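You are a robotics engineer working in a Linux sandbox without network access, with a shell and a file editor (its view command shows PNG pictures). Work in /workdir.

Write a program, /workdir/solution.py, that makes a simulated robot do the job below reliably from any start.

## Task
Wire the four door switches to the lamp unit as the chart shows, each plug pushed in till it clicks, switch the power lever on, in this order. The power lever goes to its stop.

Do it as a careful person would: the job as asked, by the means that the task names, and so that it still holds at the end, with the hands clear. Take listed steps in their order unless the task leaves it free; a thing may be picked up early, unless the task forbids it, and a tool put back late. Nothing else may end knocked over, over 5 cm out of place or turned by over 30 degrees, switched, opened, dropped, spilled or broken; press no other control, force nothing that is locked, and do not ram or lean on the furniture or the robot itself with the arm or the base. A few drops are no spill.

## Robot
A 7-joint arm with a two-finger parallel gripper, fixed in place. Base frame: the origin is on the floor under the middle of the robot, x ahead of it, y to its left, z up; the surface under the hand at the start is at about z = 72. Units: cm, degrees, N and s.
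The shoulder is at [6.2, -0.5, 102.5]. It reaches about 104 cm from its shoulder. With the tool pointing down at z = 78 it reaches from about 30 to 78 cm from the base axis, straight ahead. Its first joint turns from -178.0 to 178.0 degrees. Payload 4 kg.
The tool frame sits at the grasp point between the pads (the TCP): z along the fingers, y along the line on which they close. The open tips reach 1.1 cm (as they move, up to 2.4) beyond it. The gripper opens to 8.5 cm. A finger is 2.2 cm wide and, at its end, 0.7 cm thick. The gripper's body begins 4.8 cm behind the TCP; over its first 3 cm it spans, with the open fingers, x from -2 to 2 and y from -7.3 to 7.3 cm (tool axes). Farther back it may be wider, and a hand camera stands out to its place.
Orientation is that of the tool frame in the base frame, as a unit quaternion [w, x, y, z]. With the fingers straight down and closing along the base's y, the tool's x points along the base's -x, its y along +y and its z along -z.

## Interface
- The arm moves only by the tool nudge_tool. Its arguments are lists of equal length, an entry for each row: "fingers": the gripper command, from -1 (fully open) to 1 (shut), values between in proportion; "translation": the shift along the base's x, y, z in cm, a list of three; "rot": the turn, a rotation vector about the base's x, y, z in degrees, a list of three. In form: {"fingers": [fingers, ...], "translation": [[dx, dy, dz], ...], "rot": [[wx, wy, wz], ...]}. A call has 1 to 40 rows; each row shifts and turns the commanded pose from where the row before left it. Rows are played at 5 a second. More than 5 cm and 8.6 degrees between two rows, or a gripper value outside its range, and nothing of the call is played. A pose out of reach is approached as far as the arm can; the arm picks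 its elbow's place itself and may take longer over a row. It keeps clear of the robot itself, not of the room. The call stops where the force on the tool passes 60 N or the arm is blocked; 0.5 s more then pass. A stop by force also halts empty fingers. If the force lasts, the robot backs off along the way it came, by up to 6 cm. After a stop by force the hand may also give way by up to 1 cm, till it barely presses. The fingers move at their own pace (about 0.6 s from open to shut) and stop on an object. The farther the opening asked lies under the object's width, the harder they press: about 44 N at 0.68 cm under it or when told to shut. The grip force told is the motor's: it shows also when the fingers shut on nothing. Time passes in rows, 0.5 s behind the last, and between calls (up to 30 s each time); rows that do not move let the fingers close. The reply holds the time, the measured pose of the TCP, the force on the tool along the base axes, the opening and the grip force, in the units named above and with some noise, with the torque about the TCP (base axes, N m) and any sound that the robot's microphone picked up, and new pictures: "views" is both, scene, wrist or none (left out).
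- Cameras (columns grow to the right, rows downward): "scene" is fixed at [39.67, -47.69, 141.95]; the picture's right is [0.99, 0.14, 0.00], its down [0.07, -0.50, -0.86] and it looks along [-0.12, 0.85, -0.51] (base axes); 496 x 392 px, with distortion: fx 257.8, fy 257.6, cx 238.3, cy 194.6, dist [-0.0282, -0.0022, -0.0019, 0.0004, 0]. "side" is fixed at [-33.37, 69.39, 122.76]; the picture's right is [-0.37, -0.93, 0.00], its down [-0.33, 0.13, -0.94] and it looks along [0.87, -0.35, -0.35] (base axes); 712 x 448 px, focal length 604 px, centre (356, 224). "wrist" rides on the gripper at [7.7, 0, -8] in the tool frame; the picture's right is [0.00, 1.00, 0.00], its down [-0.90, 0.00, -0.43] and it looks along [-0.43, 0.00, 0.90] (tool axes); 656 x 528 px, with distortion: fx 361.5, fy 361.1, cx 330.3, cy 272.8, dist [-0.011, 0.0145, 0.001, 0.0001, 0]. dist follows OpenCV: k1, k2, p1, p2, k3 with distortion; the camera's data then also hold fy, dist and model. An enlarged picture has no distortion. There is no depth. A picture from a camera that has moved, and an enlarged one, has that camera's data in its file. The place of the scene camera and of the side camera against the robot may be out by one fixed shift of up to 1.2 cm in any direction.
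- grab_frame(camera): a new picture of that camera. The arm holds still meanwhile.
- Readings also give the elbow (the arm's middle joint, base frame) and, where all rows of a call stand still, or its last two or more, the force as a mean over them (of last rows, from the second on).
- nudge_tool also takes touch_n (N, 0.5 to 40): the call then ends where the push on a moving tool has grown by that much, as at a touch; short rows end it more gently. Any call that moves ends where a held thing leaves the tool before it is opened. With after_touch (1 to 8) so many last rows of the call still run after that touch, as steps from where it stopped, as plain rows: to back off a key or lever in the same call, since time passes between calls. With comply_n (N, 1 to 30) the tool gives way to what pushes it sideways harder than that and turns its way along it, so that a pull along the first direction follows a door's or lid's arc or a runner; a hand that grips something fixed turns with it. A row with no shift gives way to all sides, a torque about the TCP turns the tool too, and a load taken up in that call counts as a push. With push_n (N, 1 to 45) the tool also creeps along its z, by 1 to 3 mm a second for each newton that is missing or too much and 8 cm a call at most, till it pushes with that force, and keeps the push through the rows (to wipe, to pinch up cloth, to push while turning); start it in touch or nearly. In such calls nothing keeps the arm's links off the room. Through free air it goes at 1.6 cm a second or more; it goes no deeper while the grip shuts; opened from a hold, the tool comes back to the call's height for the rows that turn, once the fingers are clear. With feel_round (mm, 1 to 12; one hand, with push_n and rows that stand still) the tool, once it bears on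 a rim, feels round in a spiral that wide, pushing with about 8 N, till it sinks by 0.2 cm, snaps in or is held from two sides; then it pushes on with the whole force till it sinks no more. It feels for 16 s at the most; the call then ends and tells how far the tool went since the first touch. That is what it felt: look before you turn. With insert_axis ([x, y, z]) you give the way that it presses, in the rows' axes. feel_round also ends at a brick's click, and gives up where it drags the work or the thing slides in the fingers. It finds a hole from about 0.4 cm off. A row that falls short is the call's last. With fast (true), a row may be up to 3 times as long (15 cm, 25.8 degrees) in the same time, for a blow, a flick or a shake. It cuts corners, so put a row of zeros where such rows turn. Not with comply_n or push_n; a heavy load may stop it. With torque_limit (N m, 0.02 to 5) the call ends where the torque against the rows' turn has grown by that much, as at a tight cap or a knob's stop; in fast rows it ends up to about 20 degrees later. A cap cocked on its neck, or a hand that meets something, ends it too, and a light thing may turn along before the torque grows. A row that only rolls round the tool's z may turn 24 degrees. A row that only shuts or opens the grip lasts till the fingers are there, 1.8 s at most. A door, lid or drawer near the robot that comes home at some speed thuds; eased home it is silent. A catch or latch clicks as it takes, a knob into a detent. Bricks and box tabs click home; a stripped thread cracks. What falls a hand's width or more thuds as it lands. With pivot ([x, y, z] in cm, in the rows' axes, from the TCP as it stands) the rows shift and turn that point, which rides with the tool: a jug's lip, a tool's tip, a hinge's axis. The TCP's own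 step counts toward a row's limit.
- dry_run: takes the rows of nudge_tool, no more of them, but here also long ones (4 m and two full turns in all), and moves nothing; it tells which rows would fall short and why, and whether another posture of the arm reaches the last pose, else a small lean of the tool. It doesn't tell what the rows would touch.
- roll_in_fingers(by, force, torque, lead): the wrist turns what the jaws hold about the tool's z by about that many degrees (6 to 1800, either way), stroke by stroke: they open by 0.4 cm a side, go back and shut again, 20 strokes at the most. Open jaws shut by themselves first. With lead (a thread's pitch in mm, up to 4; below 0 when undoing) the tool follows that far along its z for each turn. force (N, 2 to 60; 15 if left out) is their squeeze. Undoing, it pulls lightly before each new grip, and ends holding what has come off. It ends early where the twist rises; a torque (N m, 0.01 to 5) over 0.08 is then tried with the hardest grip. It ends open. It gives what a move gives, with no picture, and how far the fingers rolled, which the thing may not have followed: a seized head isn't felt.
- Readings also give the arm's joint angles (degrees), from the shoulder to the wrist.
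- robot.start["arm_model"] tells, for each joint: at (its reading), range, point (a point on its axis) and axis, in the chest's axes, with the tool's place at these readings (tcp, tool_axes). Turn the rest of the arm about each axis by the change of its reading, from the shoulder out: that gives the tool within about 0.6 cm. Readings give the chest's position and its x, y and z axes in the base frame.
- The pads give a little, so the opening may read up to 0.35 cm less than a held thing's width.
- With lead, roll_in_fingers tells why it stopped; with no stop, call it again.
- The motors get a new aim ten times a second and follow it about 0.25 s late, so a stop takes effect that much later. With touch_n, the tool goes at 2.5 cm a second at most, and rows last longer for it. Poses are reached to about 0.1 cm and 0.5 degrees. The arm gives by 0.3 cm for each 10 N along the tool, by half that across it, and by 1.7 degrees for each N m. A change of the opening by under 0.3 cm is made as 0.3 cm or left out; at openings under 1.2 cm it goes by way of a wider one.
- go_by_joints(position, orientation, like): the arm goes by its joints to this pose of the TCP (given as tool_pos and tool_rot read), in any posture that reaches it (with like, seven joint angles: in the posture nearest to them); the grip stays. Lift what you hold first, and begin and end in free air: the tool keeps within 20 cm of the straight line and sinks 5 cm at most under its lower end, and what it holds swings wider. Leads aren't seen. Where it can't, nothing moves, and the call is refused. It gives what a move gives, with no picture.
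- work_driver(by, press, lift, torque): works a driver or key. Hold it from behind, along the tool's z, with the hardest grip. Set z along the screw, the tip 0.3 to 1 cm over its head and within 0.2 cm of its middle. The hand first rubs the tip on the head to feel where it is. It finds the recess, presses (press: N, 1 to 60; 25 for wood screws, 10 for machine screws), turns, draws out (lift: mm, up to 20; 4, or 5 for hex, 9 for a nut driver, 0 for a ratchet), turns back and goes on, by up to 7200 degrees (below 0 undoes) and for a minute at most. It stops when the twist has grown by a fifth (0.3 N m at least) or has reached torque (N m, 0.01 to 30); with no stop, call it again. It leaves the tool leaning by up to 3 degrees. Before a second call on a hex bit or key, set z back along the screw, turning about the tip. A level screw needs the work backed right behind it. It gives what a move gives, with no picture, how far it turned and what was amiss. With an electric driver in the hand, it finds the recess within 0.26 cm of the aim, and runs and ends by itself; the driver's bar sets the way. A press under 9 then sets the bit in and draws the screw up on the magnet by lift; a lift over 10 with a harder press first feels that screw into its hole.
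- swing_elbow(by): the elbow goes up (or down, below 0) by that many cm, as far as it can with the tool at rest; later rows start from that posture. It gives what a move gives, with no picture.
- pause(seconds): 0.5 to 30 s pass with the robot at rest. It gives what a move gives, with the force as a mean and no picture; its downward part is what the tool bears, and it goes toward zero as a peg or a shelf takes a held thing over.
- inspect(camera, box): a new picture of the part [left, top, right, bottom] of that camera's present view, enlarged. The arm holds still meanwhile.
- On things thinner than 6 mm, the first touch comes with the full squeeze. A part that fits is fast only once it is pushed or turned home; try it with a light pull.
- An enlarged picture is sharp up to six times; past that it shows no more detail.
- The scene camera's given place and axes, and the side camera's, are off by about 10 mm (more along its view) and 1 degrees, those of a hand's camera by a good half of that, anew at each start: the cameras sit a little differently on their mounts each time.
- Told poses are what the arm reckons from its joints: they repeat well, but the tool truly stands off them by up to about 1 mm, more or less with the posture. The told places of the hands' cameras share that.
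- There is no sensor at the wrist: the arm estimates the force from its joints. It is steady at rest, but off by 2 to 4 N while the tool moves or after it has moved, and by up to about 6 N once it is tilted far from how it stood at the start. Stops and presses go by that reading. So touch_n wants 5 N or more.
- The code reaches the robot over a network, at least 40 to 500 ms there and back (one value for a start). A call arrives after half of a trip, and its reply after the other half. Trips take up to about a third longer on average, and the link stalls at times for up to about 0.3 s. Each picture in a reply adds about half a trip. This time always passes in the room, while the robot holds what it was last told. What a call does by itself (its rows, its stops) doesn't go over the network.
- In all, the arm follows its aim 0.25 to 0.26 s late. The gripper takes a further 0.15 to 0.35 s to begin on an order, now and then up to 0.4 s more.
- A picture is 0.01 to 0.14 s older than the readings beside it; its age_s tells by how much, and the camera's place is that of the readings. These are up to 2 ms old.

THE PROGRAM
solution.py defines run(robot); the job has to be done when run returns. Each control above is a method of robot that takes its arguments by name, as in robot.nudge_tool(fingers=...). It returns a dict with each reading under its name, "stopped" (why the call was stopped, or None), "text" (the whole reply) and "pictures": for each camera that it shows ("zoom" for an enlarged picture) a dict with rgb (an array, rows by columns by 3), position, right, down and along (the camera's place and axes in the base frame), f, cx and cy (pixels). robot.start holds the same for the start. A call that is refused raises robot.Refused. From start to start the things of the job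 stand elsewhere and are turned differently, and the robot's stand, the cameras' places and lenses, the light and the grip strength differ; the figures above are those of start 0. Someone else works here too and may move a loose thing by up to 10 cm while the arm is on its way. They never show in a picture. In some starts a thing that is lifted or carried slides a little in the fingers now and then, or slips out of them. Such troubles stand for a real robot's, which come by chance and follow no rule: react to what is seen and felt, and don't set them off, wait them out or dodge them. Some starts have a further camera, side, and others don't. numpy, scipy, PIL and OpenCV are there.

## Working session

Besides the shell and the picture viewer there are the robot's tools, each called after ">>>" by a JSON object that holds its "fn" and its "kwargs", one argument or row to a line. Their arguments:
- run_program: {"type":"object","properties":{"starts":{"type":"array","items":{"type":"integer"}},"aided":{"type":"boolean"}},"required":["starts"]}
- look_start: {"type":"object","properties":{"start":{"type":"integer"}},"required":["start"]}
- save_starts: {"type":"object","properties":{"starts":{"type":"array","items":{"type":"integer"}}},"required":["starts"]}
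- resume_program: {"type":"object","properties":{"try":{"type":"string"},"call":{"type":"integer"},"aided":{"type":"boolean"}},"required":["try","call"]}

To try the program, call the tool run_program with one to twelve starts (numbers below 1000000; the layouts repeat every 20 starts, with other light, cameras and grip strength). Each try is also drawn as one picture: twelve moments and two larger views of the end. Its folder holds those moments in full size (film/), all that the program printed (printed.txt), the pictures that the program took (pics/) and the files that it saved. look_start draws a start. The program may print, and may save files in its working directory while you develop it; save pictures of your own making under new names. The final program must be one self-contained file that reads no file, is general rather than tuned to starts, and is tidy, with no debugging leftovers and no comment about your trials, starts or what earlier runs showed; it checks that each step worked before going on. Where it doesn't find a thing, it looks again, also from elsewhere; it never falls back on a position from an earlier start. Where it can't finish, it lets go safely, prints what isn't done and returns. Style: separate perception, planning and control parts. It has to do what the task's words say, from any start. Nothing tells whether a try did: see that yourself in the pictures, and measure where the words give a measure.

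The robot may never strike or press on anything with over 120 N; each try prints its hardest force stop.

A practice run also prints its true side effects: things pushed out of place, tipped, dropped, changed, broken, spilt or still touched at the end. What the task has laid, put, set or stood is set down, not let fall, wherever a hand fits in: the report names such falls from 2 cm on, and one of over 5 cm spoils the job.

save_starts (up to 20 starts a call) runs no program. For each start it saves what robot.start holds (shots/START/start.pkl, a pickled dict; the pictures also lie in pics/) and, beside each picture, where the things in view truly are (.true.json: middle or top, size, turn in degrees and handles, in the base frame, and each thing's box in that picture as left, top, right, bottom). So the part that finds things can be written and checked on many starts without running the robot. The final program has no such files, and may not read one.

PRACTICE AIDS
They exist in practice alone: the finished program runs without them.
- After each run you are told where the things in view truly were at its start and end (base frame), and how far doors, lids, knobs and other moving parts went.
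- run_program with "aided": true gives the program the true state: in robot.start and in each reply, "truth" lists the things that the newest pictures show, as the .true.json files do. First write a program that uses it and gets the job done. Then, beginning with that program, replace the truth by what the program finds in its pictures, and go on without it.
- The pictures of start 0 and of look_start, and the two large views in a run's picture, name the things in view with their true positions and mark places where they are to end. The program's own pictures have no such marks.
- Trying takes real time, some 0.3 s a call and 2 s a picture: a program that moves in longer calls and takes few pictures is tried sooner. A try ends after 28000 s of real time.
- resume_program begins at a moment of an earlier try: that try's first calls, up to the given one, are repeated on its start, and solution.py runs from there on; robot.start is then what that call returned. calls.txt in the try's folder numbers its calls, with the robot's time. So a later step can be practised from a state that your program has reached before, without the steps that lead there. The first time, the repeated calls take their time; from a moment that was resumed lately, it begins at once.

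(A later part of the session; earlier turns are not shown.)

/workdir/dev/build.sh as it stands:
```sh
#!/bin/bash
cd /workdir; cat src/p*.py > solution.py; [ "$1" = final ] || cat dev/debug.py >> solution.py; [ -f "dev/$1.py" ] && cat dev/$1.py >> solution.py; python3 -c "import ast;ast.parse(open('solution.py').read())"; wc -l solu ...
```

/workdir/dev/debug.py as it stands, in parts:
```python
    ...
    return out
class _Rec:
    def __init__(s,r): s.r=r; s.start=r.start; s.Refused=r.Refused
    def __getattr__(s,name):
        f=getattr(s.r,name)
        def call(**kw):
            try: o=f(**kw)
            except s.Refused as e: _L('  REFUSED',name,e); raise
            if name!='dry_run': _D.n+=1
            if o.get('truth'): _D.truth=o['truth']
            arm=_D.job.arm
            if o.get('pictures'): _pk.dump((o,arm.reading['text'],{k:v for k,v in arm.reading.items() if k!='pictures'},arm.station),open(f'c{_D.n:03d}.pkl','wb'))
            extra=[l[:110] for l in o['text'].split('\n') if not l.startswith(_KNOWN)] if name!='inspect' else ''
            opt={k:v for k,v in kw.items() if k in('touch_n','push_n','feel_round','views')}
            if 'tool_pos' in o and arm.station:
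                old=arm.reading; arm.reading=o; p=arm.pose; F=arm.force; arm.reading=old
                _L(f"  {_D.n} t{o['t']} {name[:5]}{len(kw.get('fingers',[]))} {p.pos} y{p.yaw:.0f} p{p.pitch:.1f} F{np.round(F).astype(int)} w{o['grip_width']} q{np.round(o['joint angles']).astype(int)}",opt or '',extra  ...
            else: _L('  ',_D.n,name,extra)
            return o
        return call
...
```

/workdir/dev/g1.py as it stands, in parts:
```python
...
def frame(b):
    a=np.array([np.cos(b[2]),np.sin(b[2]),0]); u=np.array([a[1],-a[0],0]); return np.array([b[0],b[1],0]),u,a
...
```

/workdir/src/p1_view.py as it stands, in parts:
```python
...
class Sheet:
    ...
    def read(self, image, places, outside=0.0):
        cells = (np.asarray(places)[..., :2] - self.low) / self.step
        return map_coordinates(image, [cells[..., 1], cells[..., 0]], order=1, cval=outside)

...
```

```bash
cd /workdir; cat src/p3_leads.py
```

```text
# ======================================================================================
# Perception: plugs, cords and clutter
# ======================================================================================

def plug_parts():
    """The convex parts of a plug in its own frame: body, nose, boot and a stub of cord."""
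    def ring(radius, y):
        angles = np.radians(np.arange(0, 360, 45))
        return np.stack([radius * np.cos(angles), np.full(8, y), radius * np.sin(angles)], -1)

    def rounded(low, high, radius):
        return np.concatenate([corners(low + inset, high - inset) for inset in radius * (1 - np.eye(3))])

    body, nose = np.array(BODY) / 2, np.array(NOSE) / 2
    return [rounded(-body, body, 0.1),
            rounded(vec(-nose[0], body[1], -nose[2]), vec(nose[0], NOSE_TIP, nose[2]), 0.04),
            np.concatenate([ring(0.40, -body[1]), ring(0.26, -BOOT_END)]),
            np.concatenate([ring(CORD_RADIUS, -BOOT_END), ring(CORD_RADIUS, -BOOT_END - 0.7)])]


PLUG_PARTS = plug_parts()
PLUG_POINTS = np.concatenate(PLUG_PARTS)
PART_ENDS = np.cumsum([len(points) for points in PLUG_PARTS])[:-1]


class Patch:
    """The part of a view around one plug, against which poses of the plug are tried."""

    def __init__(self, view, colour, middle, per_cm, visible=None):
        self.view, self.per_cm = view, per_cm
        self.zoom = per_cm / view.scale(middle)
        self.side = int(9 * per_cm)
        self.corner = view.project(middle) - self.side / 2 / self.zoom
        shift = np.float32([[self.zoom, 0, -self.zoom * self.corner[0]], [0, self.zoom, -self.zoom * self.corner[1]]])
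        layers = view.clear if visible is None else visible, view.maps[colour], view.maps["black"], view.maps["table"]
        self.visible, self.tinted, self.black, self.table = (
            cv2.warpAffine(layer, shift, (self.side, self.side)) for layer in layers)
        self.gains = [(2 * share - 1) * self.visible for share in (self.tinted, self.black)]

    def drawn(self, plug):
        """A label picture of the plug: 1 body, 2 nose, 3 boot, 4 cord."""
        pixels = (self.view.project(PLUG_POINTS @ plug.axes.T + plug.pos) - self.corner) * self.zoom
        parts = np.split(np.clip(pixels * 16, -1e5, 1e5).round().astype(np.int32), PART_ENDS)
        labels = np.zeros((self.side, self.side), np.uint8)
        nose_nearest = (self.view.pos - plug.pos) @ plug.axes[:, 1] > BODY[1] / 2
        boot_nearest = (self.view.pos - plug.pos) @ plug.axes[:, 1] < -BODY[1] / 2
        for part in (3, 2, 0, 1) if nose_nearest else (1, 0, 2, 3) if boot_nearest else (3, 2, 1, 0):
            cv2.fillConvexPoly(labels, cv2.convexHull(parts[part]), part + 1, cv2.LINE_8, 4)
        return labels

    def score(self, plug):
        labels = self.drawn(plug)
        black = (labels == 2) | (labels == 3)
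        return (self.gains[0][(labels > 0) & ~black].sum() + 1.5 * self.gains[1][black].sum()) / self.per_cm ** 2

    def likeness(self, plug):
        """From 0 to 1: how well the body, the black ends and the surroundings agree with this pose."""
        labels = self.drawn(plug)
        around = cv2.dilate((labels > 0).astype(np.uint8), np.ones((int(1.6 * self.per_cm),) * 2, np.uint8))

        def share(image, mask):
            return (image * self.visible)[mask].sum() / max(mask.sum(), 1)

        ends = share(self.black, (labels == 2) | (labels == 3))
        ground = share(self.table, (around > 0) & (labels == 0))
        return share(self.tinted, labels == 1) * ramp(ends, -0.1, 0.6) * ramp(ground, 0.0, 0.3)


def climb(score, start, steps, rounds):
    """Pattern search for the highest score, halving the steps that many times."""
    best, steps = np.array(start, float), np.array(steps, float)
    top = score(best)
    moves = [np.diag(steps)[i] for i in np.flatnonzero(steps)]
    moves += [a + sign * b for a, b in combinations(moves, 2) for sign in (1, -1)] if len(moves) <= 3 else []
    for shrink in 0.5 ** np.arange(rounds):
        for _ in range(12):
            before = top
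            for move, sign in product(moves, (shrink, -shrink)):
                value = score(best + sign * move)
                if value > top:
                    best, top = best + sign * move, value
            if top == before:
                break
    return best, top


def fit_lying(patch, guess, rounds):
    """The best pose near the guess for a plug that lies on the table, and its score."""
    def plug(values):
        return replace(guess, pos=vec(values[0], values[1], guess.pos[2]), yaw=wrap(values[2]))

    values, top = climb(lambda v: patch.score(plug(v)), [*guess.pos[:2], guess.yaw], [0.3, 0.3, 8], rounds)
    return plug(values), top


def lying(place, yaw):
    return Plug(vec(place[0], place[1], BODY[2] / 2), yaw)


def distinct(plugs):
    kept = []
    for plug in sorted(plugs, key=lambda p: -p.match):
        if all(norm(plug.pos - other.pos) > 1.3 for other in kept):
            kept.append(plug)
    return kept


def find_plugs(view, colour, sheet, free):
    """The plugs of that colour that lie on the sheet's free cells, best match first."""
    tinted = view.sample(view.maps[colour] * view.clear, sheet.points + 0.9 * UP) * free
    tinted *= sheet.points[..., 1] > view.station.edge - 0.5
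    solid = cv2.morphologyEx((tinted > 0.5).astype(np.uint8), cv2.MORPH_CLOSE, sheet.disc(0.5))
    depth = cv2.distanceTransform(solid, cv2.DIST_L2, 5) * sheet.step
    wide = cv2.dilate((depth > 2.2).astype(np.uint8), sheet.disc(7.0))
    filled = cv2.GaussianBlur(solid.astype(np.float32), (0, 0), 0.6 / sheet.step) * (depth > 0.55) * (wide == 0)
    plugs = []
    for _ in range(14):
        if filled.max() < 0.6:
            break
        row, column = np.unravel_index(filled.argmax(), filled.shape)
        cv2.circle(filled, (int(column), int(row)), int(1.3 / sheet.step), 0, -1)
        seed = sheet.place([column, row])
        patch = Patch(view, colour, lying(seed, 0).pos, 12)
        guesses = sorted((lying(seed, yaw) for yaw in range(0, 360, 20)), key=patch.score)[-3:]
        plug, _ = max((fit_lying(patch, guess, 2) for guess in guesses), key=lambda fit: fit[1])
        plugs.append(replace(plug, match=patch.likeness(plug)))
    return distinct([plug for plug in plugs if plug.match > (0.6 if colour == "white" else 0.42)])


def refine_plug(view, colour, rough):
    """A plug's exact pose on the table, from a close view."""
    patch = Patch(view, colour, rough.pos, 36)
    plug, _ = fit_lying(patch, lying(rough.pos, rough.yaw), 5)
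    return replace(plug, match=patch.likeness(plug))


def cord_strength(view, colour, sheet):
    """From -1 (surely not) through 0 (unseen) to 1: whether that colour's cord lies on each cell."""
    points = sheet.points + 1.5 * CORD_RADIUS * UP
    tinted = view.sample(view.maps[colour], points)
    if colour == "white":
        light = view.sample(view.rgb[..., 0].astype(np.float32), points)
        ridge = light - cv2.morphologyEx(light, cv2.MORPH_OPEN, sheet.disc(0.9))
        tinted = tinted * ramp(ridge / (light + 1), 0.1, 0.3)
    return (2 * ramp(tinted, 0.05, 0.5) - 1) * view.sample(view.clear, points)


def mosaic(views, sheet, layer):
    """One layer over the sheet, each cell taken from the view that shows it best."""
    result, best = np.zeros(sheet.points.shape[:2], np.float32), 0.0
    for view in views:
        quality = view.pos[2] / norm(sheet.points - view.pos) ** 2 * (view.sample(view.clear, sheet.points) > 0.99)
        result, best = np.where(quality > best, layer(view), result), np.maximum(quality, best)
    return result


def trace_cord(strength, sheet, start, yaw, step=0.5):
    """Follow a cord from a point along a yaw by beam search: its points, as far as it shows."""
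    strength = cv2.GaussianBlur(cv2.dilate(strength, sheet.disc(0.45)), (0, 0), 0.2 / sheet.step)
    bends = np.linspace(-28, 28, 9)
    paths, yaws, scores = start[None, None] * FLAT, np.array([yaw], float), np.zeros(1)
    best, top = paths[0], 0.0
    for _ in range(int(CORD_LENGTH / step)):
        yaws = (yaws[:, None] + bends).ravel()
        tips = np.repeat(paths[:, -1], len(bends), 0) + step * ahead(yaws)
        gain = sheet.read(strength, tips, -1.0) - 0.1 - np.tile((bends / 25) ** 2, len(paths))
        scores = np.repeat(scores, len(bends)) + gain
        order = np.argsort(-scores)
        _, first = np.unique(np.c_[tips[order, :2] / 0.3, yaws[order] / 10].round(), axis=0, return_index=True)
        keep = order[np.sort(first)[:300]]
        paths = np.concatenate([paths[keep // len(bends)], tips[keep, None]], 1)
        yaws, scores = yaws[keep], scores[keep]
        if scores[0] > top:
            best, top = paths[0], scores[0]
    return best


def locate_cord(view, colour, place, yaw):
    """The exact place and yaw of the piece of cord near that place, or None."""
    sheet = Sheet.level((place[0] - 4, place[0] + 4), (place[1] - 4, place[1] + 4), 0.0, 0.06)
    strength = cv2.GaussianBlur(cord_strength(view, colour, sheet), (0, 0), 0.15 / sheet.step)
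    shifts, turns = (grid.ravel() for grid in np.meshgrid(np.arange(-1.6, 1.61, 0.05), np.arange(-36, 37, 3)))
    middles = place * FLAT + shifts[:, None] * ahead(yaw + 90)
    lines = middles[:, None] + np.linspace(-1.2, 1.2, 13)[:, None] * ahead(yaw + turns)[:, None]
    scores = sheet.read(strength, lines).mean(1)
    best = (scores - 0.1 * np.abs(shifts)).argmax()
    return (middles[best], yaw + turns[best]) if scores[best] > 0.2 else None


def lead_stuff(view):
    """How much each pixel looks like a piece of some lead."""
    bright = view.maps["white"] * ramp(view.maps["light"], 0.95, 1.1)
    return np.maximum.reduce([bright, view.maps["red"], view.maps["yellow"], view.maps["green"]]) * view.clear


def clutter_seen(view, sheet):
    """Per cell: 1 where something bulky stands, 0 where the table is free, NaN where the view does not tell."""
    known = view.sample(view.clear, sheet.points) > 0.99
    free = np.maximum.reduce([view.maps[name] for name in ("table", "red", "yellow", "green")])
    free = (view.sample(free, sheet.points) > 0.5) & known
    _, labels, stats, _ = cv2.connectedComponentsWithStats(free.astype(np.uint8), connectivity=4)
    free &= stats[labels, cv2.CC_STAT_AREA] * sheet.step ** 2 > 9
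    bulky = cv2.morphologyEx((known & ~free).astype(np.uint8), cv2.MORPH_OPEN, sheet.disc(3.8)) > 0
    doubtful = cv2.morphologyEx((~free).astype(np.uint8), cv2.MORPH_OPEN, sheet.disc(3.8)) > 0
    on_table = sheet.points[..., 1] > view.station.edge + 0.5
    return np.where(bulky, 1.0, np.where(doubtful | ~known, np.nan, 0.0)) * on_table


@dataclass
class Scene:
    """What the newest views show of the table."""
    sheet: Sheet
    clutter: np.ndarray
    views: list = field(default_factory=list)
    plugs: dict = field(default_factory=lambda: {colour: [] for colour in COLOURS})
    seen: np.ndarray = None

    @classmethod
    def empty(cls, station):
        left, right = station.row_span()
        sheet = Sheet.level((left - 26, right + 26), (station.edge - 4, 36), 0.0, 0.15)
        return cls(sheet, np.zeros(sheet.points.shape[:2], np.float32))

    def renewed(self):
        """A scene in which only the standing clutter is remembered."""
        return Scene(self.sheet, self.clutter)

    def add(self, view):
        self.views.append(view)
        found = clutter_seen(view, self.sheet)
        self.seen = found if self.seen is None else np.fmin(self.seen, found)
        self.clutter = np.where(np.isnan(self.seen), self.clutter, self.seen).astype(np.float32)
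        free = cv2.dilate(self.clutter, self.sheet.disc(1.0)) < 0.5
        for colour in COLOURS:
            self.plugs[colour] = distinct(self.plugs[colour] + find_plugs(view, colour, self.sheet, free))

    def cord(self, colour):
        return mosaic(self.views, self.sheet, lambda view: cord_strength(view, colour, self.sheet))

    def others(self, plug):
        return [other for plugs in self.plugs.values() for other in plugs if norm(other.pos - plug.pos) > 1.2]


def fit_held(view, colour, guess):
    """The pose of a plug between the fingers, which can shift and tip only in their plane."""
    visible = 1.0 - cv2.dilate(view.fingers, np.ones((9, 9), np.uint8))
    patch = Patch(view, colour, guess.pos, 60, visible.astype(np.float32))
    sight = (guess.pos - view.pos) / norm(guess.pos - view.pos)
    across = np.cross(guess.axes[:, 0], sight)

    def plug(values):
        return replace(guess, pos=guess.pos + values[0] * across + values[1] * sight, pitch=guess.pitch + values[2])

    def score(values):
        return patch.score(plug(values)) - 0.1 * values[1] ** 2 - 2e-4 * values[2] ** 2

    held = plug(climb(score, np.zeros(3), [0.3, 0.3, 6], 5)[0])
    labels = patch.drawn(held)
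    return replace(held, match=np.average(patch.tinted, weights=patch.visible * (labels == 1) + 1e-6))


def beside_plug(view, plug, opening):
    """Whether a piece of some lead lies where the fingers will come down and close on the plug."""
    across = np.arange(BODY[0] / 2 + 0.4, opening / 2 + 0.8, 0.1)
    x, y = np.meshgrid(np.r_[-across, across], np.arange(-1.7, 1.0, 0.1))
    points = (plug.pos * FLAT + 0.3 * UP) + x[..., None] * plug.axes[:, 0] + y[..., None] * plug.axes[:, 1]
    return view.sample(lead_stuff(view), points).sum() * 0.01 > 0.12


def seated_depth(view, colour, socket, yaw):
    """How far the plug at a socket stands out from being home, and how well it shows there."""
    def plug(values):
        return Plug(socket - (BODY[1] / 2 + values[0]) * ahead(yaw) + values[1] * ahead(yaw - 90), yaw)

    patch = Patch(view, colour, plug([0, 0]).pos, 36, 1.0 - view.fingers.astype(np.float32))

    def shares(values):
        labels = patch.drawn(plug(values))
        return patch.tinted[labels == 1].mean(), patch.black[labels == 3].mean()

    values, _ = climb(lambda v: sum(shares(v)), [0.2, 0.0], [0.3, 0.1], 4)
    return values[0], min(shares(values))


def lever_lean(view):
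    """How far to the right of its pivot the lever's red handle shows, or None."""
    sheet = Sheet.level((-3.5, 3.5), (LEVER_PIVOT[1] - 2, LEVER_PIVOT[1] + 2), FITTINGS_TOP - 0.6, 0.08)
    red = view.sample(view.maps["red"], sheet.points)
    return np.average(sheet.points[..., 0], weights=red) if red.sum() * sheet.step ** 2 > 0.4 else None
```

```bash
cd /workdir; cat src/p4_plan.py src/p5_arm.py
```

```text
# ======================================================================================
# Planning
# ======================================================================================

TRAVEL_Z = 15.0         # the TCP's height at which the empty hand clears all on the bench
CARRY_Z = 6.5           # a carried plug's height
LANE_Y = -11.0          # where plugs are carried along the fronts of the boxes
PAD_SETBACK = 0.35      # the pads' middle lies this far behind the middle of a plug's body
PINCH_OPENING = 1.7
WRIST_REACH = 70.0
YAW_LIMIT = 135.0


def reach_margin(station, pose):
    return WRIST_REACH - norm(station.frame.outer(pose.outer(vec(0, 0, -TOOL_LENGTH))) - SHOULDER)


def looking_at(station, target, distance, yaw=0.0, pitch=0.0):
    """The pose from which the hand camera looks at the target, leaning more if the arm is too short."""
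    for lean in np.arange(pitch, 46.0, 5.0):
        pose = Pose(np.zeros(3), yaw, lean)
        pose = replace(pose, pos=target - pose.outer(CAMERA_PLACE + distance * CAMERA_AXIS))
        if reach_margin(station, pose) > 1.0:
            break
    return pose


def calibration_poses(station):
    """Frontal views of each box first, then slanted ones, then one of both boxes."""
    fronts = [box.origin + SOCKET_Z * UP for box in sorted(station.boxes.values(), key=lambda b: b.origin[0])]
    poses = [looking_at(station, front, 23, 0, 10) for front in fronts]
    poses += [looking_at(station, fronts[side], 23, yaw, pitch)
              for side, yaw, pitch in ((1, -40, 30), (1, 40, 0), (0, 40, 30), (0, -40, 0))]
    return poses + [looking_at(station, np.mean(fronts, 0), 31, 0, 10)]


def overview_targets(station):
    left, right = station.row_span()
    return [vec(left + 3, -8), vec(right - 4, -8), vec(left - 5, 11), vec(right + 4, 11),
            vec((left + right) / 2, -8), vec((left + right) / 2, 15)]


def next_lead(colours, wiring, scene, station):
    """Leads in front of the boxes come first, so that later ones lie on top; then the shorter run."""
    def rank(colour):
        behind = any(plug.pos[1] > 0 for plug in scene.plugs[colour][:2])
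        return behind, norm(np.subtract(*[station.socket(*place) for place in wiring[colour].items()]))

    return min(colours, key=rank)


def choose_plug(plugs, places, station):
    """Which plug goes next, and to which (box, index), so that the cord does not cross itself."""
    if len(places) == 1 or len(plugs) == 1:
        return plugs[0], max(places, key=lambda place: norm(station.socket(*place) - plugs[0].pos))
    rightwards = ahead(np.mean([plug.yaw for plug in plugs]) - 90)
    pairs = zip(sorted(plugs, key=lambda plug: plug.pos @ rightwards),
                sorted(places, key=lambda place: station.socket(*place)[0]))
    return max(pairs, key=lambda pair: abs(station.socket(*pair[1])[0] - pair[0].pos[0]))


def hand_points(opening):
    """Points on the surface of the fingers, the gripper's body, the wrist and the camera (tool frame)."""
    outline = finger_outline(opening)
    levels = np.arange(outline[0, 3], outline[-1, 3], -0.4)
    half, outer = (np.interp(-levels, -outline[:, 3], outline[:, column]) for column in (0, 2))
    points = [np.stack([x * half, y * outer, levels], -1) for x, y in product((-1, 0, 1), (-1, -0.5, 0, 0.5, 1))]
    circle = ahead(np.arange(0, 360, 30))
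    points += [circle * (3.9 if z > -13 else 4.9) + z * UP for z in np.arange(-7.8, -36, -2.0)]
    points += [corners((x, -2, -10.5), (x + 2, 2, -5.8)) for x in (3.7, 5.7, 7.7)]
    return np.concatenate(points + [corners((-6.5, -2, -13), (-4, 2, -8))])


def box_distance(points, low, high):
    """Signed distance from points to a box with these corners, in as many dimensions as the points have."""
    size = points.shape[-1]
    beyond = np.maximum(low[:size] - points, points - high[:size])
    return norm(np.maximum(beyond, 0)) + np.minimum(beyond.max(-1), 0)


def plug_distance(points, middle, yaw):
    """Distance on the table from points to the axis of a lying plug."""
    offset, axis = (points - middle)[..., :2], ahead(yaw)[..., :2]
    return norm(offset - np.clip((offset * axis).sum(-1), -BODY[1] / 2, BODY[1] / 2 + 0.6)[..., None] * axis)


class Room:
    """What the hand must keep clear of: the boxes, the plugs in them, and the clutter."""
    LOW_CLUTTER = 4.6       # height taken for clutter near the boxes; farther back it is taken as tall
    TALL_FROM_Y = 18.0

    def __init__(self, station, scene, filled):
        self.station, self.scene = station, scene
        self.boxes = station.solids()
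        self.solids = self.boxes + [(socket - vec(0.8, 4.5, SOCKET_Z), socket + vec(0.8, 0, 0.7))
                                    for socket in (station.socket(*place) for place in filled)]
        tall = scene.sheet.points[..., 1] > self.TALL_FROM_Y
        self.low, self.tall = (
            np.minimum(cv2.distanceTransform((scene.clutter * part < 0.5).astype(np.uint8), cv2.DIST_L2, 5), 999)
            * scene.sheet.step for part in (~tall, tall))

    def clearance(self, pose, opening):
        points = pose.outer(hand_points(opening))
        low, tall = (self.scene.sheet.read(distances, points, 99.0) for distances in (self.low, self.tall))
        gaps = [box_distance(points, *solid) for solid in self.solids]
        gaps += [np.maximum(low, points[:, 2] - self.LOW_CLUTTER), np.maximum(tall, points[:, 2] - 28)]
        return np.min(gaps)

    def allows(self, pose, opening, margin=0.35):
        return (abs(pose.yaw) <= YAW_LIMIT and reach_margin(self.station, pose) > 0
                and reach_margin(self.station, pose.at_height(TRAVEL_Z)) > -1
                and self.clearance(pose, opening) > margin)

    def trouble(self, middles, yaws, neighbours):
        """Roughly by how many cm plugs lying like this would miss being easy to pick up."""
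        def around(half, back, front):
            return np.stack([middles + (x * ahead(yaws - 90) + y * ahead(yaws))[..., :2]
                             for x, y in product((-half, 0, half), (back, front))])

        def worst(gaps, wanted):
            return np.maximum(wanted - gaps.min(0), 0)

        hand, fingers = around(4.6, -2.5, 1.5), around(2.0, -1.3, 0.8)
        radius = norm(middles - self.station.frame.inner(SHOULDER)[:2])
        total = np.maximum(radius - 73, 0) + np.maximum(np.abs(wrap(yaws)) - 115, 0) / 10
        total = total + 3 * np.maximum(self.station.edge + 4 - middles[..., 1], 0)
        total = total + worst(np.min([box_distance(hand, *solid) for solid in self.solids], 0), 1.8)
        total = total + worst(self.scene.sheet.read(np.minimum(self.low, self.tall - 3), fingers), 2.5)
        return total + sum(1.5 * worst(plug_distance(fingers, *neighbour), 2.2) for neighbour in neighbours)


@dataclass(frozen=True)
class Grasp:
    pose: Pose
    opening: float


def fingers_on(point, yaw, pitch, tip_height):
    """The pose whose axis runs through the point, with the fingertips' lowest edge at that height."""
    lean = np.radians(pitch)
    height = tip_height + fingertip_reach(1.6) * np.cos(lean) + abs(np.sin(lean))
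    return Pose(point * FLAT - ahead(yaw) * np.tan(lean) * (height - point[2]) + height * UP, yaw, pitch)


def grasp_of(plug, pitch, opening, tip_height=0.15):
    return Grasp(fingers_on(plug.along(-PAD_SETBACK), plug.yaw, pitch, tip_height), opening)


def fingers_clear(pose, opening, plugs):
    """Whether the fingertips come down beside all of these plugs."""
    tips = pose.outer([(x, side * (opening / 2 + y), fingertip_reach(opening) - 0.5)
                       for x, y, side in product((-1.1, 0, 1.1), (0, 0.8), (-1, 1))])
    return all(plug_distance(tips, plug.pos, plug.yaw).min() > BODY[0] / 2 + 0.1 for plug in plugs)


def plan_grasp(room, plug):
    """A grasp from which the plug can go straight into a socket, or None."""
    for pitch, opening in product((10, 15, 5, 20, 25, 0), (3.0, 2.3)):
        grasp = grasp_of(plug, pitch, opening)
        if room.allows(grasp.pose, opening) and fingers_clear(grasp.pose, opening, room.scene.others(plug)):
            return grasp
    return None


def plan_pinch(room, point, yaw):
    """A pose for pinching the cord that runs through the point along that yaw, or None."""
    plugs = [plug for plugs in room.scene.plugs.values() for plug in plugs]
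    headings = sorted((wrap(yaw), wrap(yaw + 180)), key=abs)
    for (pitch, skew), heading in product(((0, 0), (8, 0), (-8, 0), (15, 0), (8, 20), (8, -20), (22, 0),
                                           (15, 25), (15, -25)), headings):
        lowest = point * FLAT + CORD_RADIUS * UP + np.clip(pitch / 25, -0.8, 0.8) * ahead(heading + skew)
        pose = fingers_on(lowest, heading + skew, pitch, 0.0)
        if room.allows(pose, PINCH_OPENING, 0.5) and fingers_clear(pose, PINCH_OPENING, plugs):
            return pose
    return None


def trailed(chain, pulls, solids):
    """Where a chain of points ends up when its first point is pulled straight by each of these shifts."""
    lengths = norm(np.diff(chain, axis=0))
    points = np.repeat(chain[:, None], len(pulls), 1)
    for share in np.linspace(0, 1, 17)[1:]:
        points[0] = chain[0] + share * pulls
        for index, length in enumerate(lengths, 1):
            link = points[index] - points[index - 1]
            moved = points[index - 1] + link * np.minimum(1, length / (norm(link) + 1e-9))[:, None]
            for low, high in solids:
                exits = np.c_[low[:2] - 0.5 - moved, high[:2] + 0.5 - moved]
                inside = np.flatnonzero((exits[:, :2] < 0).all(1) & (exits[:, 2:] > 0).all(1))
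                way = np.abs(exits[inside]).argmin(1)
                moved[inside, way % 2] += exits[inside, way]
            points[index] = moved
    return points


def dragged_plug(plug, cord, pulls, solids):
    """Middles and yaws of a plug after its cord, given from the plug outwards, is pulled at the far end."""
    chain = np.concatenate([cord[:0:-3], [plug.along(-BOOT_END), plug.along(1.2)]])[:, :2]
    hitch, tail = trailed(chain, pulls, solids)[-2:]
    yaws = yaw_of(tail - hitch)
    return hitch + BOOT_END * ahead(yaws)[:, :2], yaws


@dataclass(frozen=True)
class Drag:
    point: np.ndarray       # on the cord
    yaw: float              # of the cord there
    pull: np.ndarray


DRAG_LIFT = 1.8


def plan_drag(room, plug, cord, partner, anchor, tried):
    """The pull on the cord that best frees the plug. The cord's other end is a lying plug or a socket."""
    ways = np.array([length * ahead(yaw) for length in (4, 6, 9, 12, 16, 21) for yaw in range(0, 360, 20)])
    footprints = room.boxes[::2]
    standing = [(other.pos[:2], other.yaw) for other in room.scene.others(plug) if other is not partner]
    options = []
    for index in range(4, min(len(cord) - 2, 56), 3):
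        point, yaw = cord[index], yaw_of(cord[index + 2] - cord[index - 2])
        pose = plan_pinch(room, point, yaw)
        if pose is None:
            continue
        run = norm(np.diff(cord[:index + 1], axis=0)).sum()
        middles, yaws = dragged_plug(plug, cord[:index + 1], ways[:, :2], footprints)
        cost = 0.04 * norm(ways) + 0.06 * run + 1.5 * sum(norm(point - earlier) < 2.5 for earlier in tried)
        beside = []
        if partner is not None:
            beside = [dragged_plug(partner, cord[index:][::-1], ways[:, :2], footprints)]
            cost += 0.25 * room.trouble(*beside[0], [])
        if anchor is not None:
            cost += 99 * (norm((point + ways - anchor) * FLAT) > CORD_LENGTH - run)
        cost += room.trouble(middles, yaws, standing + beside) + 99 * (point[1] + ways[:, 1] < room.station.edge + 2)
        options += [(value, pose, Drag(point, yaw, way)) for value, way in zip(cost, ways) if value < 60]
    for _, pose, drag in sorted(options, key=lambda option: option[0])[:400]:
        shares = np.linspace(0, 1, int(norm(drag.pull) / 2.5) + 2)
        if all(room.allows(pose.moved(DRAG_LIFT * UP + share * drag.pull), 0.5, 0.5) for share in shares[::-1]):
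            return drag
    return None


@dataclass(frozen=True)
class Hold:
    """How a plug sits in the hand: its middle in the tool frame, and the tool's pitch at which it is level."""
    offset: np.ndarray
    pitch: float

    @classmethod
    def of(cls, pose, plug):
        return cls(pose.inner(plug.pos) * vec(1, 0, 1), pose.pitch - plug.pitch)

    def plug_at(self, pose):
        return Plug(pose.outer(self.offset), pose.yaw, pose.pitch - self.pitch, pose.roll)

    def pose_for(self, middle, yaw):
        pose = Pose(np.zeros(3), yaw, self.pitch)
        return replace(pose, pos=middle - pose.outer(self.offset))


def before_socket(station, place, hold, gap):
    """The pose that puts the held plug's nose this far in front of a socket."""
    yaw = station.boxes[place[0]].yaw
    return hold.pose_for(station.socket(*place) - (NOSE_TIP + gap) * ahead(yaw), yaw)


def carry_route(station, place, hold, plug):
    """Poses that take a held plug round the boxes to above the front of a socket, turning it on the way."""
    left, right = station.row_span()
    x, y = plug.pos[:2]
    goal = station.socket(*place)
    stops = [(x, y)]
    if y > -4:
        if left < x < right and y < 0:
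            stops.append((x, LANE_Y))
        else:
            side = min(x, left - 5.5) if x < (left + right) / 2 else max(x, right + 5.5)
            stops += [(side, max(y, BOX_SIZE[1] + 5) if left - 2 < x < right + 2 else y), (side, LANE_Y)]
    elif abs(x - goal[0]) > 6:
        stops.append((x + 3 * np.sign(goal[0] - x), min(y, LANE_Y)))
    stops += [(goal[0], LANE_Y if abs(x - goal[0]) > 6 else -8.0)]
    stops = np.array([vec(*stop, CARRY_Z) for stop in stops])
    done = np.r_[0, np.cumsum(norm(np.diff(stops, axis=0)) + 1e-3)]
    yaws = np.interp(done, [0, done[-1]], [plug.yaw, station.boxes[place[0]].yaw])
    return [hold.pose_for(stop, yaw) for stop, yaw in zip(stops, yaws)]


# ======================================================================================
# Control: the arm
# ======================================================================================

OPEN, SHUT = 8.5, 0.0


class Arm:
    """Moves the tool through poses of the bench frame and takes its pictures."""

    def __init__(self, robot):
        self.robot, self.station = robot, None
        self.reading = robot.start
        self.opening = OPEN
        self.last_shot = self.shot()
        self.elbow_side = -1

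    @property
    def tool_rot(self):
        return Rot.from_quat(np.roll(self.reading["tool_rot"], -1))

    @property
    def pose(self):
        frame = self.station.frame
        yaw, roll, pitch = (frame.rot.inv() * self.tool_rot * FINGERS_DOWN.inv()).as_euler("ZYX", degrees=True)
        return Pose(frame.inner(self.reading["tool_pos"]), yaw, pitch, roll)

    @property
    def width(self):
        return self.reading["grip_width"]

    @property
    def force(self):
        return self.station.frame.rot.inv().apply(self.reading.get("mean force", self.reading["ft_force"]))

    @property
    def stopped(self):
        return bool(self.reading["stopped"])

    def heard(self, sound):
        return any(sound in line for line in self.reading["text"].splitlines() if line.startswith("heard"))

    def is_at(self, pose, within=0.5):
        return norm(self.pose.pos - pose.pos) < within and (pose.rot * self.pose.rot.inv()).magnitude() < 0.05

    def shot(self, picture=None):
        picture = self.reading["pictures"]["wrist"] if picture is None else picture
        return Shot(picture, np.array(self.reading["tool_pos"], float), self.tool_rot, self.width)

    def rows(self, path, step, turn=8.0):
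        """Rows of (shift, turn) in the base frame that lead from the present pose through the path."""
        rows, here, to_base = [], self.pose, self.station.frame.rot
        for goal in path:
            angles = np.array([[pose.yaw, pose.pitch, pose.roll] for pose in (here, goal)])
            count = int(max(norm(goal.pos - here.pos) / step, norm(angles[1] - angles[0]) / turn * 1.1)) + 1
            way = [Pose(pos, *angle) for pos, angle in
                   zip(np.linspace(here.pos, goal.pos, count + 1), np.linspace(*angles, count + 1))]
            rows += [(to_base.apply(b.pos - a.pos), to_base.apply((b.rot * a.rot.inv()).as_rotvec(degrees=True)))
                     for a, b in zip(way, way[1:])]
            here = goal
        return rows

    def arguments(self, rows):
        return {"fingers": [1 - 2 * self.opening / OPEN] * len(rows),
                "translation": [shift.tolist() for shift, _ in rows], "rot": [turn.tolist() for _, turn in rows]}

    def play(self, rows, **options):
        for first in range(0, len(rows), 40):
            self.reading = self.robot.nudge_tool(**self.arguments(rows[first:first + 40]), **options)
            if self.stopped or "out of reach" in self.reading["text"]:
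                break

    def move(self, *path, step=4.0, **options):
        self.play(self.rows(path, step), **options)

    def shift(self, by, step, **options):
        """Shift the commanded pose, whatever load the tool is under."""
        count = int(norm(by) / step) + 1
        self.play([(self.station.frame.rot.apply(by) / count, np.zeros(3))] * count, **options)

    def rest(self, rows=1, **options):
        self.play([(np.zeros(3), np.zeros(3))] * rows, **options)

    def settle(self, pose):
        for _ in range(3):
            if not self.is_at(pose, 0.04):
                self.move(pose, step=1.0)

    def grip(self, opening):
        self.opening = opening
        self.rest(3)

    def look(self):
        self.rest(views="wrist")
        self.last_shot = self.shot()
        return View(self.last_shot, self.station)

    def look_closely(self, point_in_tool, zoom):
        """An enlarged view around a point that rides with the tool."""
        shot = self.last_shot
        view = View(shot, self.station)
        pixel = view.project(self.station.frame.inner(shot.tool_pos + shot.tool_rot.apply(point_in_tool)))
        half = view.size / zoom / 2
        pixel = np.clip(pixel, half, view.size - half)
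        reply = self.robot.inspect(camera="wrist", box=[int(edge) for edge in (*(pixel - half), *(pixel + half))])
        return View(self.shot(reply["pictures"]["zoom"]), self.station)

    def take_posture(self, pose):
        """Go to a pose high over the bench with the wrist turned over, which leaves it room to turn both ways."""
        frame = self.station.frame
        for side, shift in product((self.elbow_side, -self.elbow_side), (vec(0, 0), vec(0, -5, 5), vec(8, 3, 2))):
            place = frame.outer(pose.pos + shift)
            bearing = np.degrees(np.arctan2(place[1], place[0] - SHOULDER[0]))
            like = [bearing + 30 * side, 35, 55 * side, 80, 150 * side, -78, 20 * side]
            try:
                self.reading = self.robot.go_by_joints(
                    position=place.tolist(), orientation=np.roll((frame.rot * pose.rot).as_quat(), 1).tolist(), like=like)
            except self.robot.Refused:
                continue
            self.elbow_side = side
            return True
        return False

    def travel(self, goal, opening=OPEN):
        """Take the empty hand up, over and down to a pose; tells whether it got there."""
        for attempt in range(2):
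            here = self.pose
            if here.pos[2] < TRAVEL_Z - 0.5:
                self.move(here.at_height(TRAVEL_Z), step=3.0)
            self.opening = opening
            self.move(goal.at_height(max(goal.pos[2], TRAVEL_Z)), goal)
            if self.is_at(goal):
                return True
            if attempt == 0:
                self.change_elbow()
        return False

    def change_elbow(self):
        home = Pose(vec(self.station.frame.inner(SHOULDER)[0], self.station.edge + 8, 34))
        self.move(self.pose.at_height(max(self.pose.pos[2], 24)), home)
        self.elbow_side *= -1
        self.take_posture(home)
```

```bash
cd /workdir; cat src/p6_job.py
```

```text
# ======================================================================================
# Control: the job
# ======================================================================================

class Job:
    def __init__(self, robot):
        self.arm = Arm(robot)
        self.scene = None
        self.wiring = None
        self.filled = {}                # (box, index) -> colour
        self.last_seen = {}             # colour -> where its loose plugs last lay
        self.switched_on = False

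    @property
    def station(self):
        return self.arm.station

    def room(self):
        return Room(self.station, self.scene, self.filled)

    def view_from(self, pose):
        self.arm.travel(pose)
        return self.arm.look()

    def open_places(self, colour):
        return [place for place in self.wiring[colour].items() if place not in self.filled]

    # ---- finding out where things are

    def find_station(self):
        start = self.arm.robot.start
        frame = find_bench([self.arm.last_shot] + [self.arm.shot(picture) for picture in start["pictures"].values()])
        if frame is None:
            raise GiveUp("the bench was not found")
        self.arm.station = Station(frame)
        if not self.arm.take_posture(Pose(vec(0, 8, 36))):
            raise GiveUp("the arm found no posture for working at the bench")
        boxes = {}
        for x, y, z in ((0, 8, 36), (0, 14, 28), (-18, 10, 32), (18, 10, 32), (-32, 6, 36), (32, 6, 36)):
            boxes.update(find_boxes(self.view_from(Pose(vec(x, y, z)))))
            if len(boxes) == 2:
                self.arm.station = centred_on_lamp(Station(frame, boxes))
                return
        raise GiveUp("the lamp unit and the door switches were not found")

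    def measure_sockets(self):
        """Calibrate on the sockets; returns the writing over each of them."""
        survey = self.arm.last_shot
        for _ in range(2):
            shots = [self.view_from(pose).shot for pose in calibration_poses(self.station)]
            self.arm.station, misfit = calibrate(self.station, shots + [survey])
            if misfit < 0.08:
                names = sorted(self.station.boxes, key=lambda name: self.station.boxes[name].origin[0])
                return {name: socket_labels(View(shot, self.station), name) for name, shot in zip(names, shots)}
        raise GiveUp("the sockets could not be measured")

    def read_wiring(self, labels):
        middle = np.mean(self.station.row_span())
        for shift, distance in ((0, 52), (-12, 54), (12, 54), (0, 44), (-24, 54), (24, 54)):
            view = self.view_from(looking_at(self.station, vec(middle + shift, 34, 16), distance, 0, 40))
            self.wiring = read_chart(view, labels)
            if self.wiring:
                return
        raise GiveUp("the chart could not be read")

    def overview(self, target):
        self.scene.add(self.view_from(looking_at(self.station, target, 34, 0, -10)))

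    def survey_table(self):
        self.scene = Scene.empty(self.station)
        for target in overview_targets(self.station)[:4]:
            self.overview(target)
        self.note_plugs()

    def note_plugs(self):
        self.last_seen.update({colour: np.mean([plug.pos for plug in plugs[:2]], 0)
                               for colour, plugs in self.scene.plugs.items() if plugs})

    def loose_plugs(self, colour):
        """The plugs of that colour on the table, leaving out what is really a plug in its socket."""
        def in_socket(plug):
            sockets = [self.station.socket(*place) for place, owner in self.filled.items() if owner == colour]
            return any(norm(np.cross(socket - 1.3 * vec(0, 1) - view.pos, plug.pos - view.pos))
                       < 1.5 * norm(plug.pos - view.pos) for socket in sockets for view in self.scene.views)

        plugs = [plug for plug in self.scene.plugs[colour] if not in_socket(plug)]
        return plugs[:len(self.open_places(colour))]

    def search(self, colour):
        """Look afresh for the lead's loose plugs, from one place after another until all are seen."""
        self.scene = self.scene.renewed()
        near = self.last_seen.get(colour, np.zeros(3))
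        for target in sorted(overview_targets(self.station), key=lambda target: norm(target - near)):
            self.overview(target)
            plugs = self.loose_plugs(colour)
            if len(plugs) == len(self.open_places(colour)) and plugs[-1].match > 0.5:
                break
        self.note_plugs()
        return plugs

    # ---- handling a lead

    def lower_onto(self, pose):
        """Bring the fingertips down to a pose, gently for the last part; tells how far above it they stopped."""
        self.arm.move(pose.moved(6 * UP), step=3.0)
        self.arm.move(pose.moved(1.6 * UP), step=1.0, touch_n=12)
        if not self.arm.stopped:
            self.arm.move(pose, step=0.25, touch_n=7)
        return self.arm.pose.pos[2] - pose.pos[2]

    def let_go(self, opening):
        self.arm.grip(opening)
        self.arm.move(self.arm.pose.at_height(TRAVEL_Z), step=2.0)

    def pick(self, colour, plug, grasp):
        """Grip a lying plug after a close look. Returns the hold, or None if it is not in the hand."""
        arm = self.arm
        if not arm.travel(grasp.pose.at_height(TRAVEL_Z), grasp.opening):
            return None
        view = arm.look()
        seen = refine_plug(view, colour, plug)
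        if seen.match < 0.6 or norm(seen.pos - plug.pos) > 1.2:
            return None
        tip_height = 0.55 if beside_plug(view, seen, grasp.opening) else 0.15
        grasp = grasp_of(seen, grasp.pose.pitch, grasp.opening, tip_height)
        if self.room().clearance(grasp.pose, grasp.opening) < 0.1:
            return None
        short = self.lower_onto(grasp.pose)
        if short < 0.5:
            if arm.stopped:
                arm.shift(0.15 * UP, 0.2)
            arm.grip(SHUT)
            if abs(arm.width - BODY[0]) < 0.15:
                return Hold.of(arm.pose, seen)
        self.let_go(grasp.opening)
        return None

    def check_hold(self, colour, hold):
        """How the plug sits in the hand now, or None if it is no longer there."""
        if abs(self.arm.width - BODY[0]) > 0.2:
            return None
        pose = self.arm.pose
        plug = fit_held(self.arm.look_closely(hold.offset, 2.6), colour, hold.plug_at(pose))
        return Hold.of(pose, plug) if plug.match > 0.5 else None

    def push_home(self, place, hold):
        """Push the held plug into the socket; tells whether it clicked in."""
        arm, yaw = self.arm, self.station.boxes[place[0]].yaw
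        inward = ahead(yaw)

        def depth():
            return (hold.plug_at(arm.pose).along(NOSE_TIP) - self.station.socket(*place)) @ inward

        arm.settle(before_socket(self.station, place, hold, 0.5))
        arm.shift(2.0 * inward, 0.12, touch_n=7)
        clicked = arm.heard("snap")
        if not clicked and depth() < 0.35:
            arm.rest(4, push_n=24, feel_round=6, insert_axis=self.station.frame.rot.apply(inward).tolist())
            clicked = arm.heard("snap")
        if not clicked and depth() > 0.35:
            arm.shift((NOSE[1] + 0.7 - depth()) * inward, 0.12, touch_n=28)
            clicked = arm.heard("snap")
        return clicked and depth() > NOSE[1] - 0.35

    def unload(self):
        """Ease off until the tool no longer pushes."""
        self.arm.rest(2)
        self.arm.shift(np.clip(self.arm.force * 0.015, -0.5, 0.5), 0.15)

    def put_down(self, hold):
        arm = self.arm
        plug = hold.plug_at(arm.pose)
        above = hold.pose_for(vec(plug.pos[0], min(plug.pos[1], LANE_Y), CARRY_Z), plug.yaw)
        arm.move(above, step=1.0, touch_n=12)
        arm.move(arm.pose.moved(-(hold.plug_at(arm.pose).pos[2] - BODY[2] / 2) * UP), step=0.4, touch_n=7)
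        self.let_go(2.8)

    def plug_in(self, colour, plug, place, grasp):
        arm = self.arm
        hold = self.pick(colour, plug, grasp)
        if hold is None:
            return False
        first = self.check_hold(colour, hold)
        route = carry_route(self.station, place, hold, hold.plug_at(arm.pose))
        arm.move(route[0], step=1.5)
        arm.move(*route[1:], step=2.0, touch_n=15)
        second = self.check_hold(colour, hold)
        if first is None or second is None:
            self.let_go(2.8)
            return False
        hold = Hold(hold.offset + second.offset - first.offset, hold.pitch + second.pitch - first.pitch)
        for _ in range(2):
            ready = before_socket(self.station, place, hold, 1.0)
            arm.move(ready.moved(1.5 * UP), ready, step=1.0)
            if self.push_home(place, hold):
                self.unload()
                self.let_go(2.8)
                self.filled[place] = colour
                return True
            arm.shift(-2.0 * ahead(0), 0.3)
        self.put_down(hold)
        return False

    def drag(self, colour, drag):
        """Pinch the cord, pull it along just over the table and let it go."""
        arm, room = self.arm, self.room()
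        pose = plan_pinch(room, drag.point, drag.yaw)
        if not arm.travel(pose.at_height(TRAVEL_Z), PINCH_OPENING):
            return
        found = locate_cord(arm.look(), colour, drag.point, drag.yaw)
        pose = found and plan_pinch(room, *found)
        if not pose:
            return
        arm.move(pose.at_height(TRAVEL_Z))
        if self.lower_onto(pose.moved(-0.2 * UP)) < 0.7:
            arm.shift(0.12 * UP, 0.2)
            arm.grip(SHUT)
            if 0.08 < arm.width < 0.6:
                lifted = arm.pose.moved(DRAG_LIFT * UP)
                arm.move(lifted, lifted.moved(drag.pull), lifted.moved(drag.pull - (DRAG_LIFT - 0.6) * UP), step=1.2)
        self.let_go(PINCH_OPENING)

    def free(self, colour, plug, plugs, tried):
        partner = next((other for other in plugs if other is not plug), None)
        anchor = next((self.station.socket(*place) - BOOT_END * ahead(0) - BODY[1] / 2 * ahead(0)
                       for place, owner in self.filled.items() if owner == colour), None)
        self.overview(plug.along(-8) * FLAT)
        cord = trace_cord(self.scene.cord(colour), self.scene.sheet, plug.along(-BOOT_END), plug.yaw + 180)
        drag = plan_drag(self.room(), plug, cord, partner, anchor, tried)
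        if drag is None:
            return
        tried.append(drag.point)
        self.drag(colour, drag)
        self.last_seen[colour] = plug.pos + drag.pull / 2

    def wire(self, colour):
        tried = []
        for _ in range(12):
            places = self.open_places(colour)
            if not places:
                return
            plugs = self.search(colour)
            if not plugs:
                continue
            plug, place = choose_plug(plugs, places, self.station)
            grasp = plan_grasp(self.room(), plug)
            if grasp is None:
                self.free(colour, plug, plugs, tried)
            elif self.plug_in(colour, plug, place, grasp) and len(places) == 2:
                socket = self.station.socket(*place)
                slack = self.last_seen[colour] - socket
                self.last_seen[colour] = socket + slack * min(1.0, CORD_LENGTH / norm(slack))
        if self.open_places(colour):
            raise GiveUp(f"the {colour} lead could not be plugged in")

    def check_sockets(self):
        for name, box in self.station.boxes.items():
            view = self.view_from(looking_at(self.station, box.outer(vec(0, -2, SOCKET_Z)), 24, box.yaw, -10))
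            for (owner, index), colour in list(self.filled.items()):
                if owner == name:
                    print(colour, seated_depth(view, colour, self.station.socket(name, index), box.yaw))

    # ---- the lever

    def switch_on(self):
        arm = self.arm
        start = Pose(LEVER_PIVOT + vec(-3.4, 0, 4.0))
        for _ in range(2):
            arm.travel(start.at_height(TRAVEL_Z), SHUT)
            arm.move(start, step=0.5, touch_n=7)
            arm.shift(vec(3.3, 0), 0.1, touch_n=9)
            arm.shift(vec(-1.0, 0), 0.3)
            lean = lever_lean(self.view_from(looking_at(self.station, LEVER_PIVOT + 2.3 * UP, 22, 0, -15)))
            print("lean", lean)
            if lean is not None and lean > 0.6:
                self.switched_on = True
                return

    def run(self):
        self.find_station()
        self.read_wiring(self.measure_sockets())
        self.survey_table()
        order = self.scene
        waiting = list(self.wiring)
        while waiting:
            colour = next_lead(waiting, self.wiring, order, self.station)
            self.wire(colour)
            waiting.remove(colour)
        self.check_sockets()
        self.switch_on()


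def run(robot):
    job = Job(robot)
    try:
        job.run()
    except GiveUp as reason:
        print("Not done:", reason)
```

```bash
cd /workdir; python3 - <<'E'
s=open('dev/debug.py').read()
s=s.replace("{k:v for k,v in arm.reading.items() if k!='pictures'},arm.station),open","{k:v for k,v in arm.reading.items() if k!='pictures'},_ST(arm.station)),open")
s=s.replace("class _Rec:","def _ST(st): return st and dict(frame=(st.frame.origin,st.frame.yaw),boxes={k:(b.origin,b.yaw) for k,b in st.boxes.items()},edge=st.edge,mount=st.mount)\nclass _Rec:")
open('dev/debug.py','w').write(s)
E
dev/build.sh; cat dev/lib.py
```

```text
1638 solution.py
import glob,pickle,sys,types,numpy as np
np.set_printoptions(suppress=True,precision=2,linewidth=200)
S=types.ModuleType('S'); sys.modules['S']=S
for f in sorted(glob.glob('/workdir/src/p*.py')): exec(compile(open(f).read(),f,'exec'),S.__dict__)
globals().update({k:v for k,v in S.__dict__.items() if not k.startswith('__')})
def shot(o,cam='wrist',pose=None):
    p=pose or o; q=p['tool_rot']
    return Shot(o['pictures'][cam],np.array(p['tool_pos']),Rot.from_quat([q[1],q[2],q[3],q[0]]),p['grip_width'])
def O(run,n): return pickle.load(open(f'/workdir/runs/{run}/o{n:02d}.pkl','rb'))
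OLD=(21,22,23,24,25,26,27,28,29,33,39)
def tplugs(T,st,c=None):
    out=[]
    for t in T:
        if t['name'].endswith('plug') and (c is None or t['name'].startswith(c)):
            yaw=wrap(t['yaw']-st.frame.yaw); p=st.frame.inner(t['centre'])-0.6*ahead(yaw); out.append((t['name'].split()[0],p,yaw,t))
    return out
def overlay(view,colour,plug,per=36):
    P=Patch(view,colour,plug.pos,per); z=P.zoom
    sh=np.float32([[z,0,-z*P.corner[0]],[0,z,-z*P.corner[1]]]); im=cv2.warpAffine(view.rgb[...,::-1],sh,(P.side,P.side)).copy()
    L=P.drawn(plug); e=(cv2.dilate(L,np.ones((2,2),np.uint8))!=cv2.erode(L,np.ones((2,2),np.uint8))); o=im.copy(); o[e]=(255,0,255)
    m=np.dstack([P.black,P.tinted,1-P.visible])*255
    return np.hstack([o,m.astype(np.uint8)])
def topview(sc,extra=None,scale=1):
    sh=sc.sheet; im=np.dstack([mosaic(sc.views,sh,lambda v:v.sample(v.rgb[...,c].astype(np.float32),sh.points+.3*UP)) for c in (2,1,0)]).astype(np.uint8).copy()
    e=cv2.morphologyEx((sc.clutter>.5).astype(np.uint8),cv2.MORPH_GRADIENT,np.ones((2,2),np.uint8))>0; im[e]=(255,0,255)
    im=cv2.resize(im,None,fx=scale,fy=scale)
    px=lambda p:((np.asarray(p)[...,:2]-sh.low)/sh.step*scale).round().astype(np.int32)
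    for c,ps in sc.plugs.items():
        for p in ps: cv2.arrowedLine(im,tuple(map(int,px(p.along(-1.3)))),tuple(map(int,px(p.along(4.)))),(0,0,0),1,tipLength=.3)
    for pts,col in extra or []: cv2.polylines(im,[px(pts)],False,col,1)
    return im[::-1].copy()
```

>>> {"fn": "run_program", "kwargs": {
  "starts": [26],
  "aided": true
}}

```text
start 26: the program ran to its end; ended at 371 s after 169 calls; force stops 0; side effects: none; picture: runs/010_start26/film.png
truly, at the start (base frame, cm): green test lead middle [60.1, 26.0, 72.2]; green plug middle [65.3, 34.0, 72.6], turned -13.0 degrees; green plug middle [69.7, 33.0, 72.6], turned -13.0 degrees; red test lead middle [12.9, 43.4, 72.2]; red plug middle [8.4, 54.5, 72.6], turned 11.0 degrees; red plug middle [12.9, 55.4, 72.6], turned 11.0 degrees; white test lead middle [30.7, 33.0, 72.2]; white plug middle [37.3, 23.1, 72.6], turned -157.0 degrees; white plug middle [33.1, 21.3, 72.6], turned -157.0 degrees; yellow test lead middle [20.3, 65.4, 72.2]; yellow plug middle [29.9, 72.8, 72.6], turned -71.0 degrees; yellow plug middle [31.4, 68.5, 72.6], turned -71.0 degrees; power lever middle [43.5, 37.4, 81.1], turned to -22.0 degrees (shut -22.0, open 22.0); round mirror knob middle [5.3, 59.7, 72.8], turned -45.0 degrees
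truly, at the end (base frame, cm): green test lead middle [60.1, 26.0, 72.2]; green plug middle [65.3, 34.0, 72.6], turned -13.0 degrees; green plug middle [69.7, 33.0, 72.6], turned -13.0 degrees; red test lead middle [12.9, 43.4, 72.2]; red plug middle [8.4, 54.5, 72.6], turned 11.0 degrees; red plug middle [12.9, 55.4, 72.6], turned 11.0 degrees; white test lead middle [24.2, 36.5, 73.4]; white plug middle [21.3, 41.9, 72.8], turned -48.0 degrees; white plug middle [31.0, 21.9, 72.8], turned 18.0 degrees; yellow test lead middle [20.3, 65.4, 72.2]; yellow plug middle [29.9, 72.8, 72.6], turned -71.0 degrees; yellow plug middle [31.4, 68.5, 72.6], turned -71.0 degrees; power lever middle [43.5, 37.4, 81.1], turned to -22.0 degrees (shut -22.0, open 22.0); scrap tray middle [60.8, 17.0, 74.0], turned -45.0 degrees
truly, parts that move: power lever turns from -22 (shut) to 22 (open) degrees: -22 at the start, -22 to -22 on the way, -22 at the end
Not done: the white lead could not be plugged in
real 221 cpu 26
```

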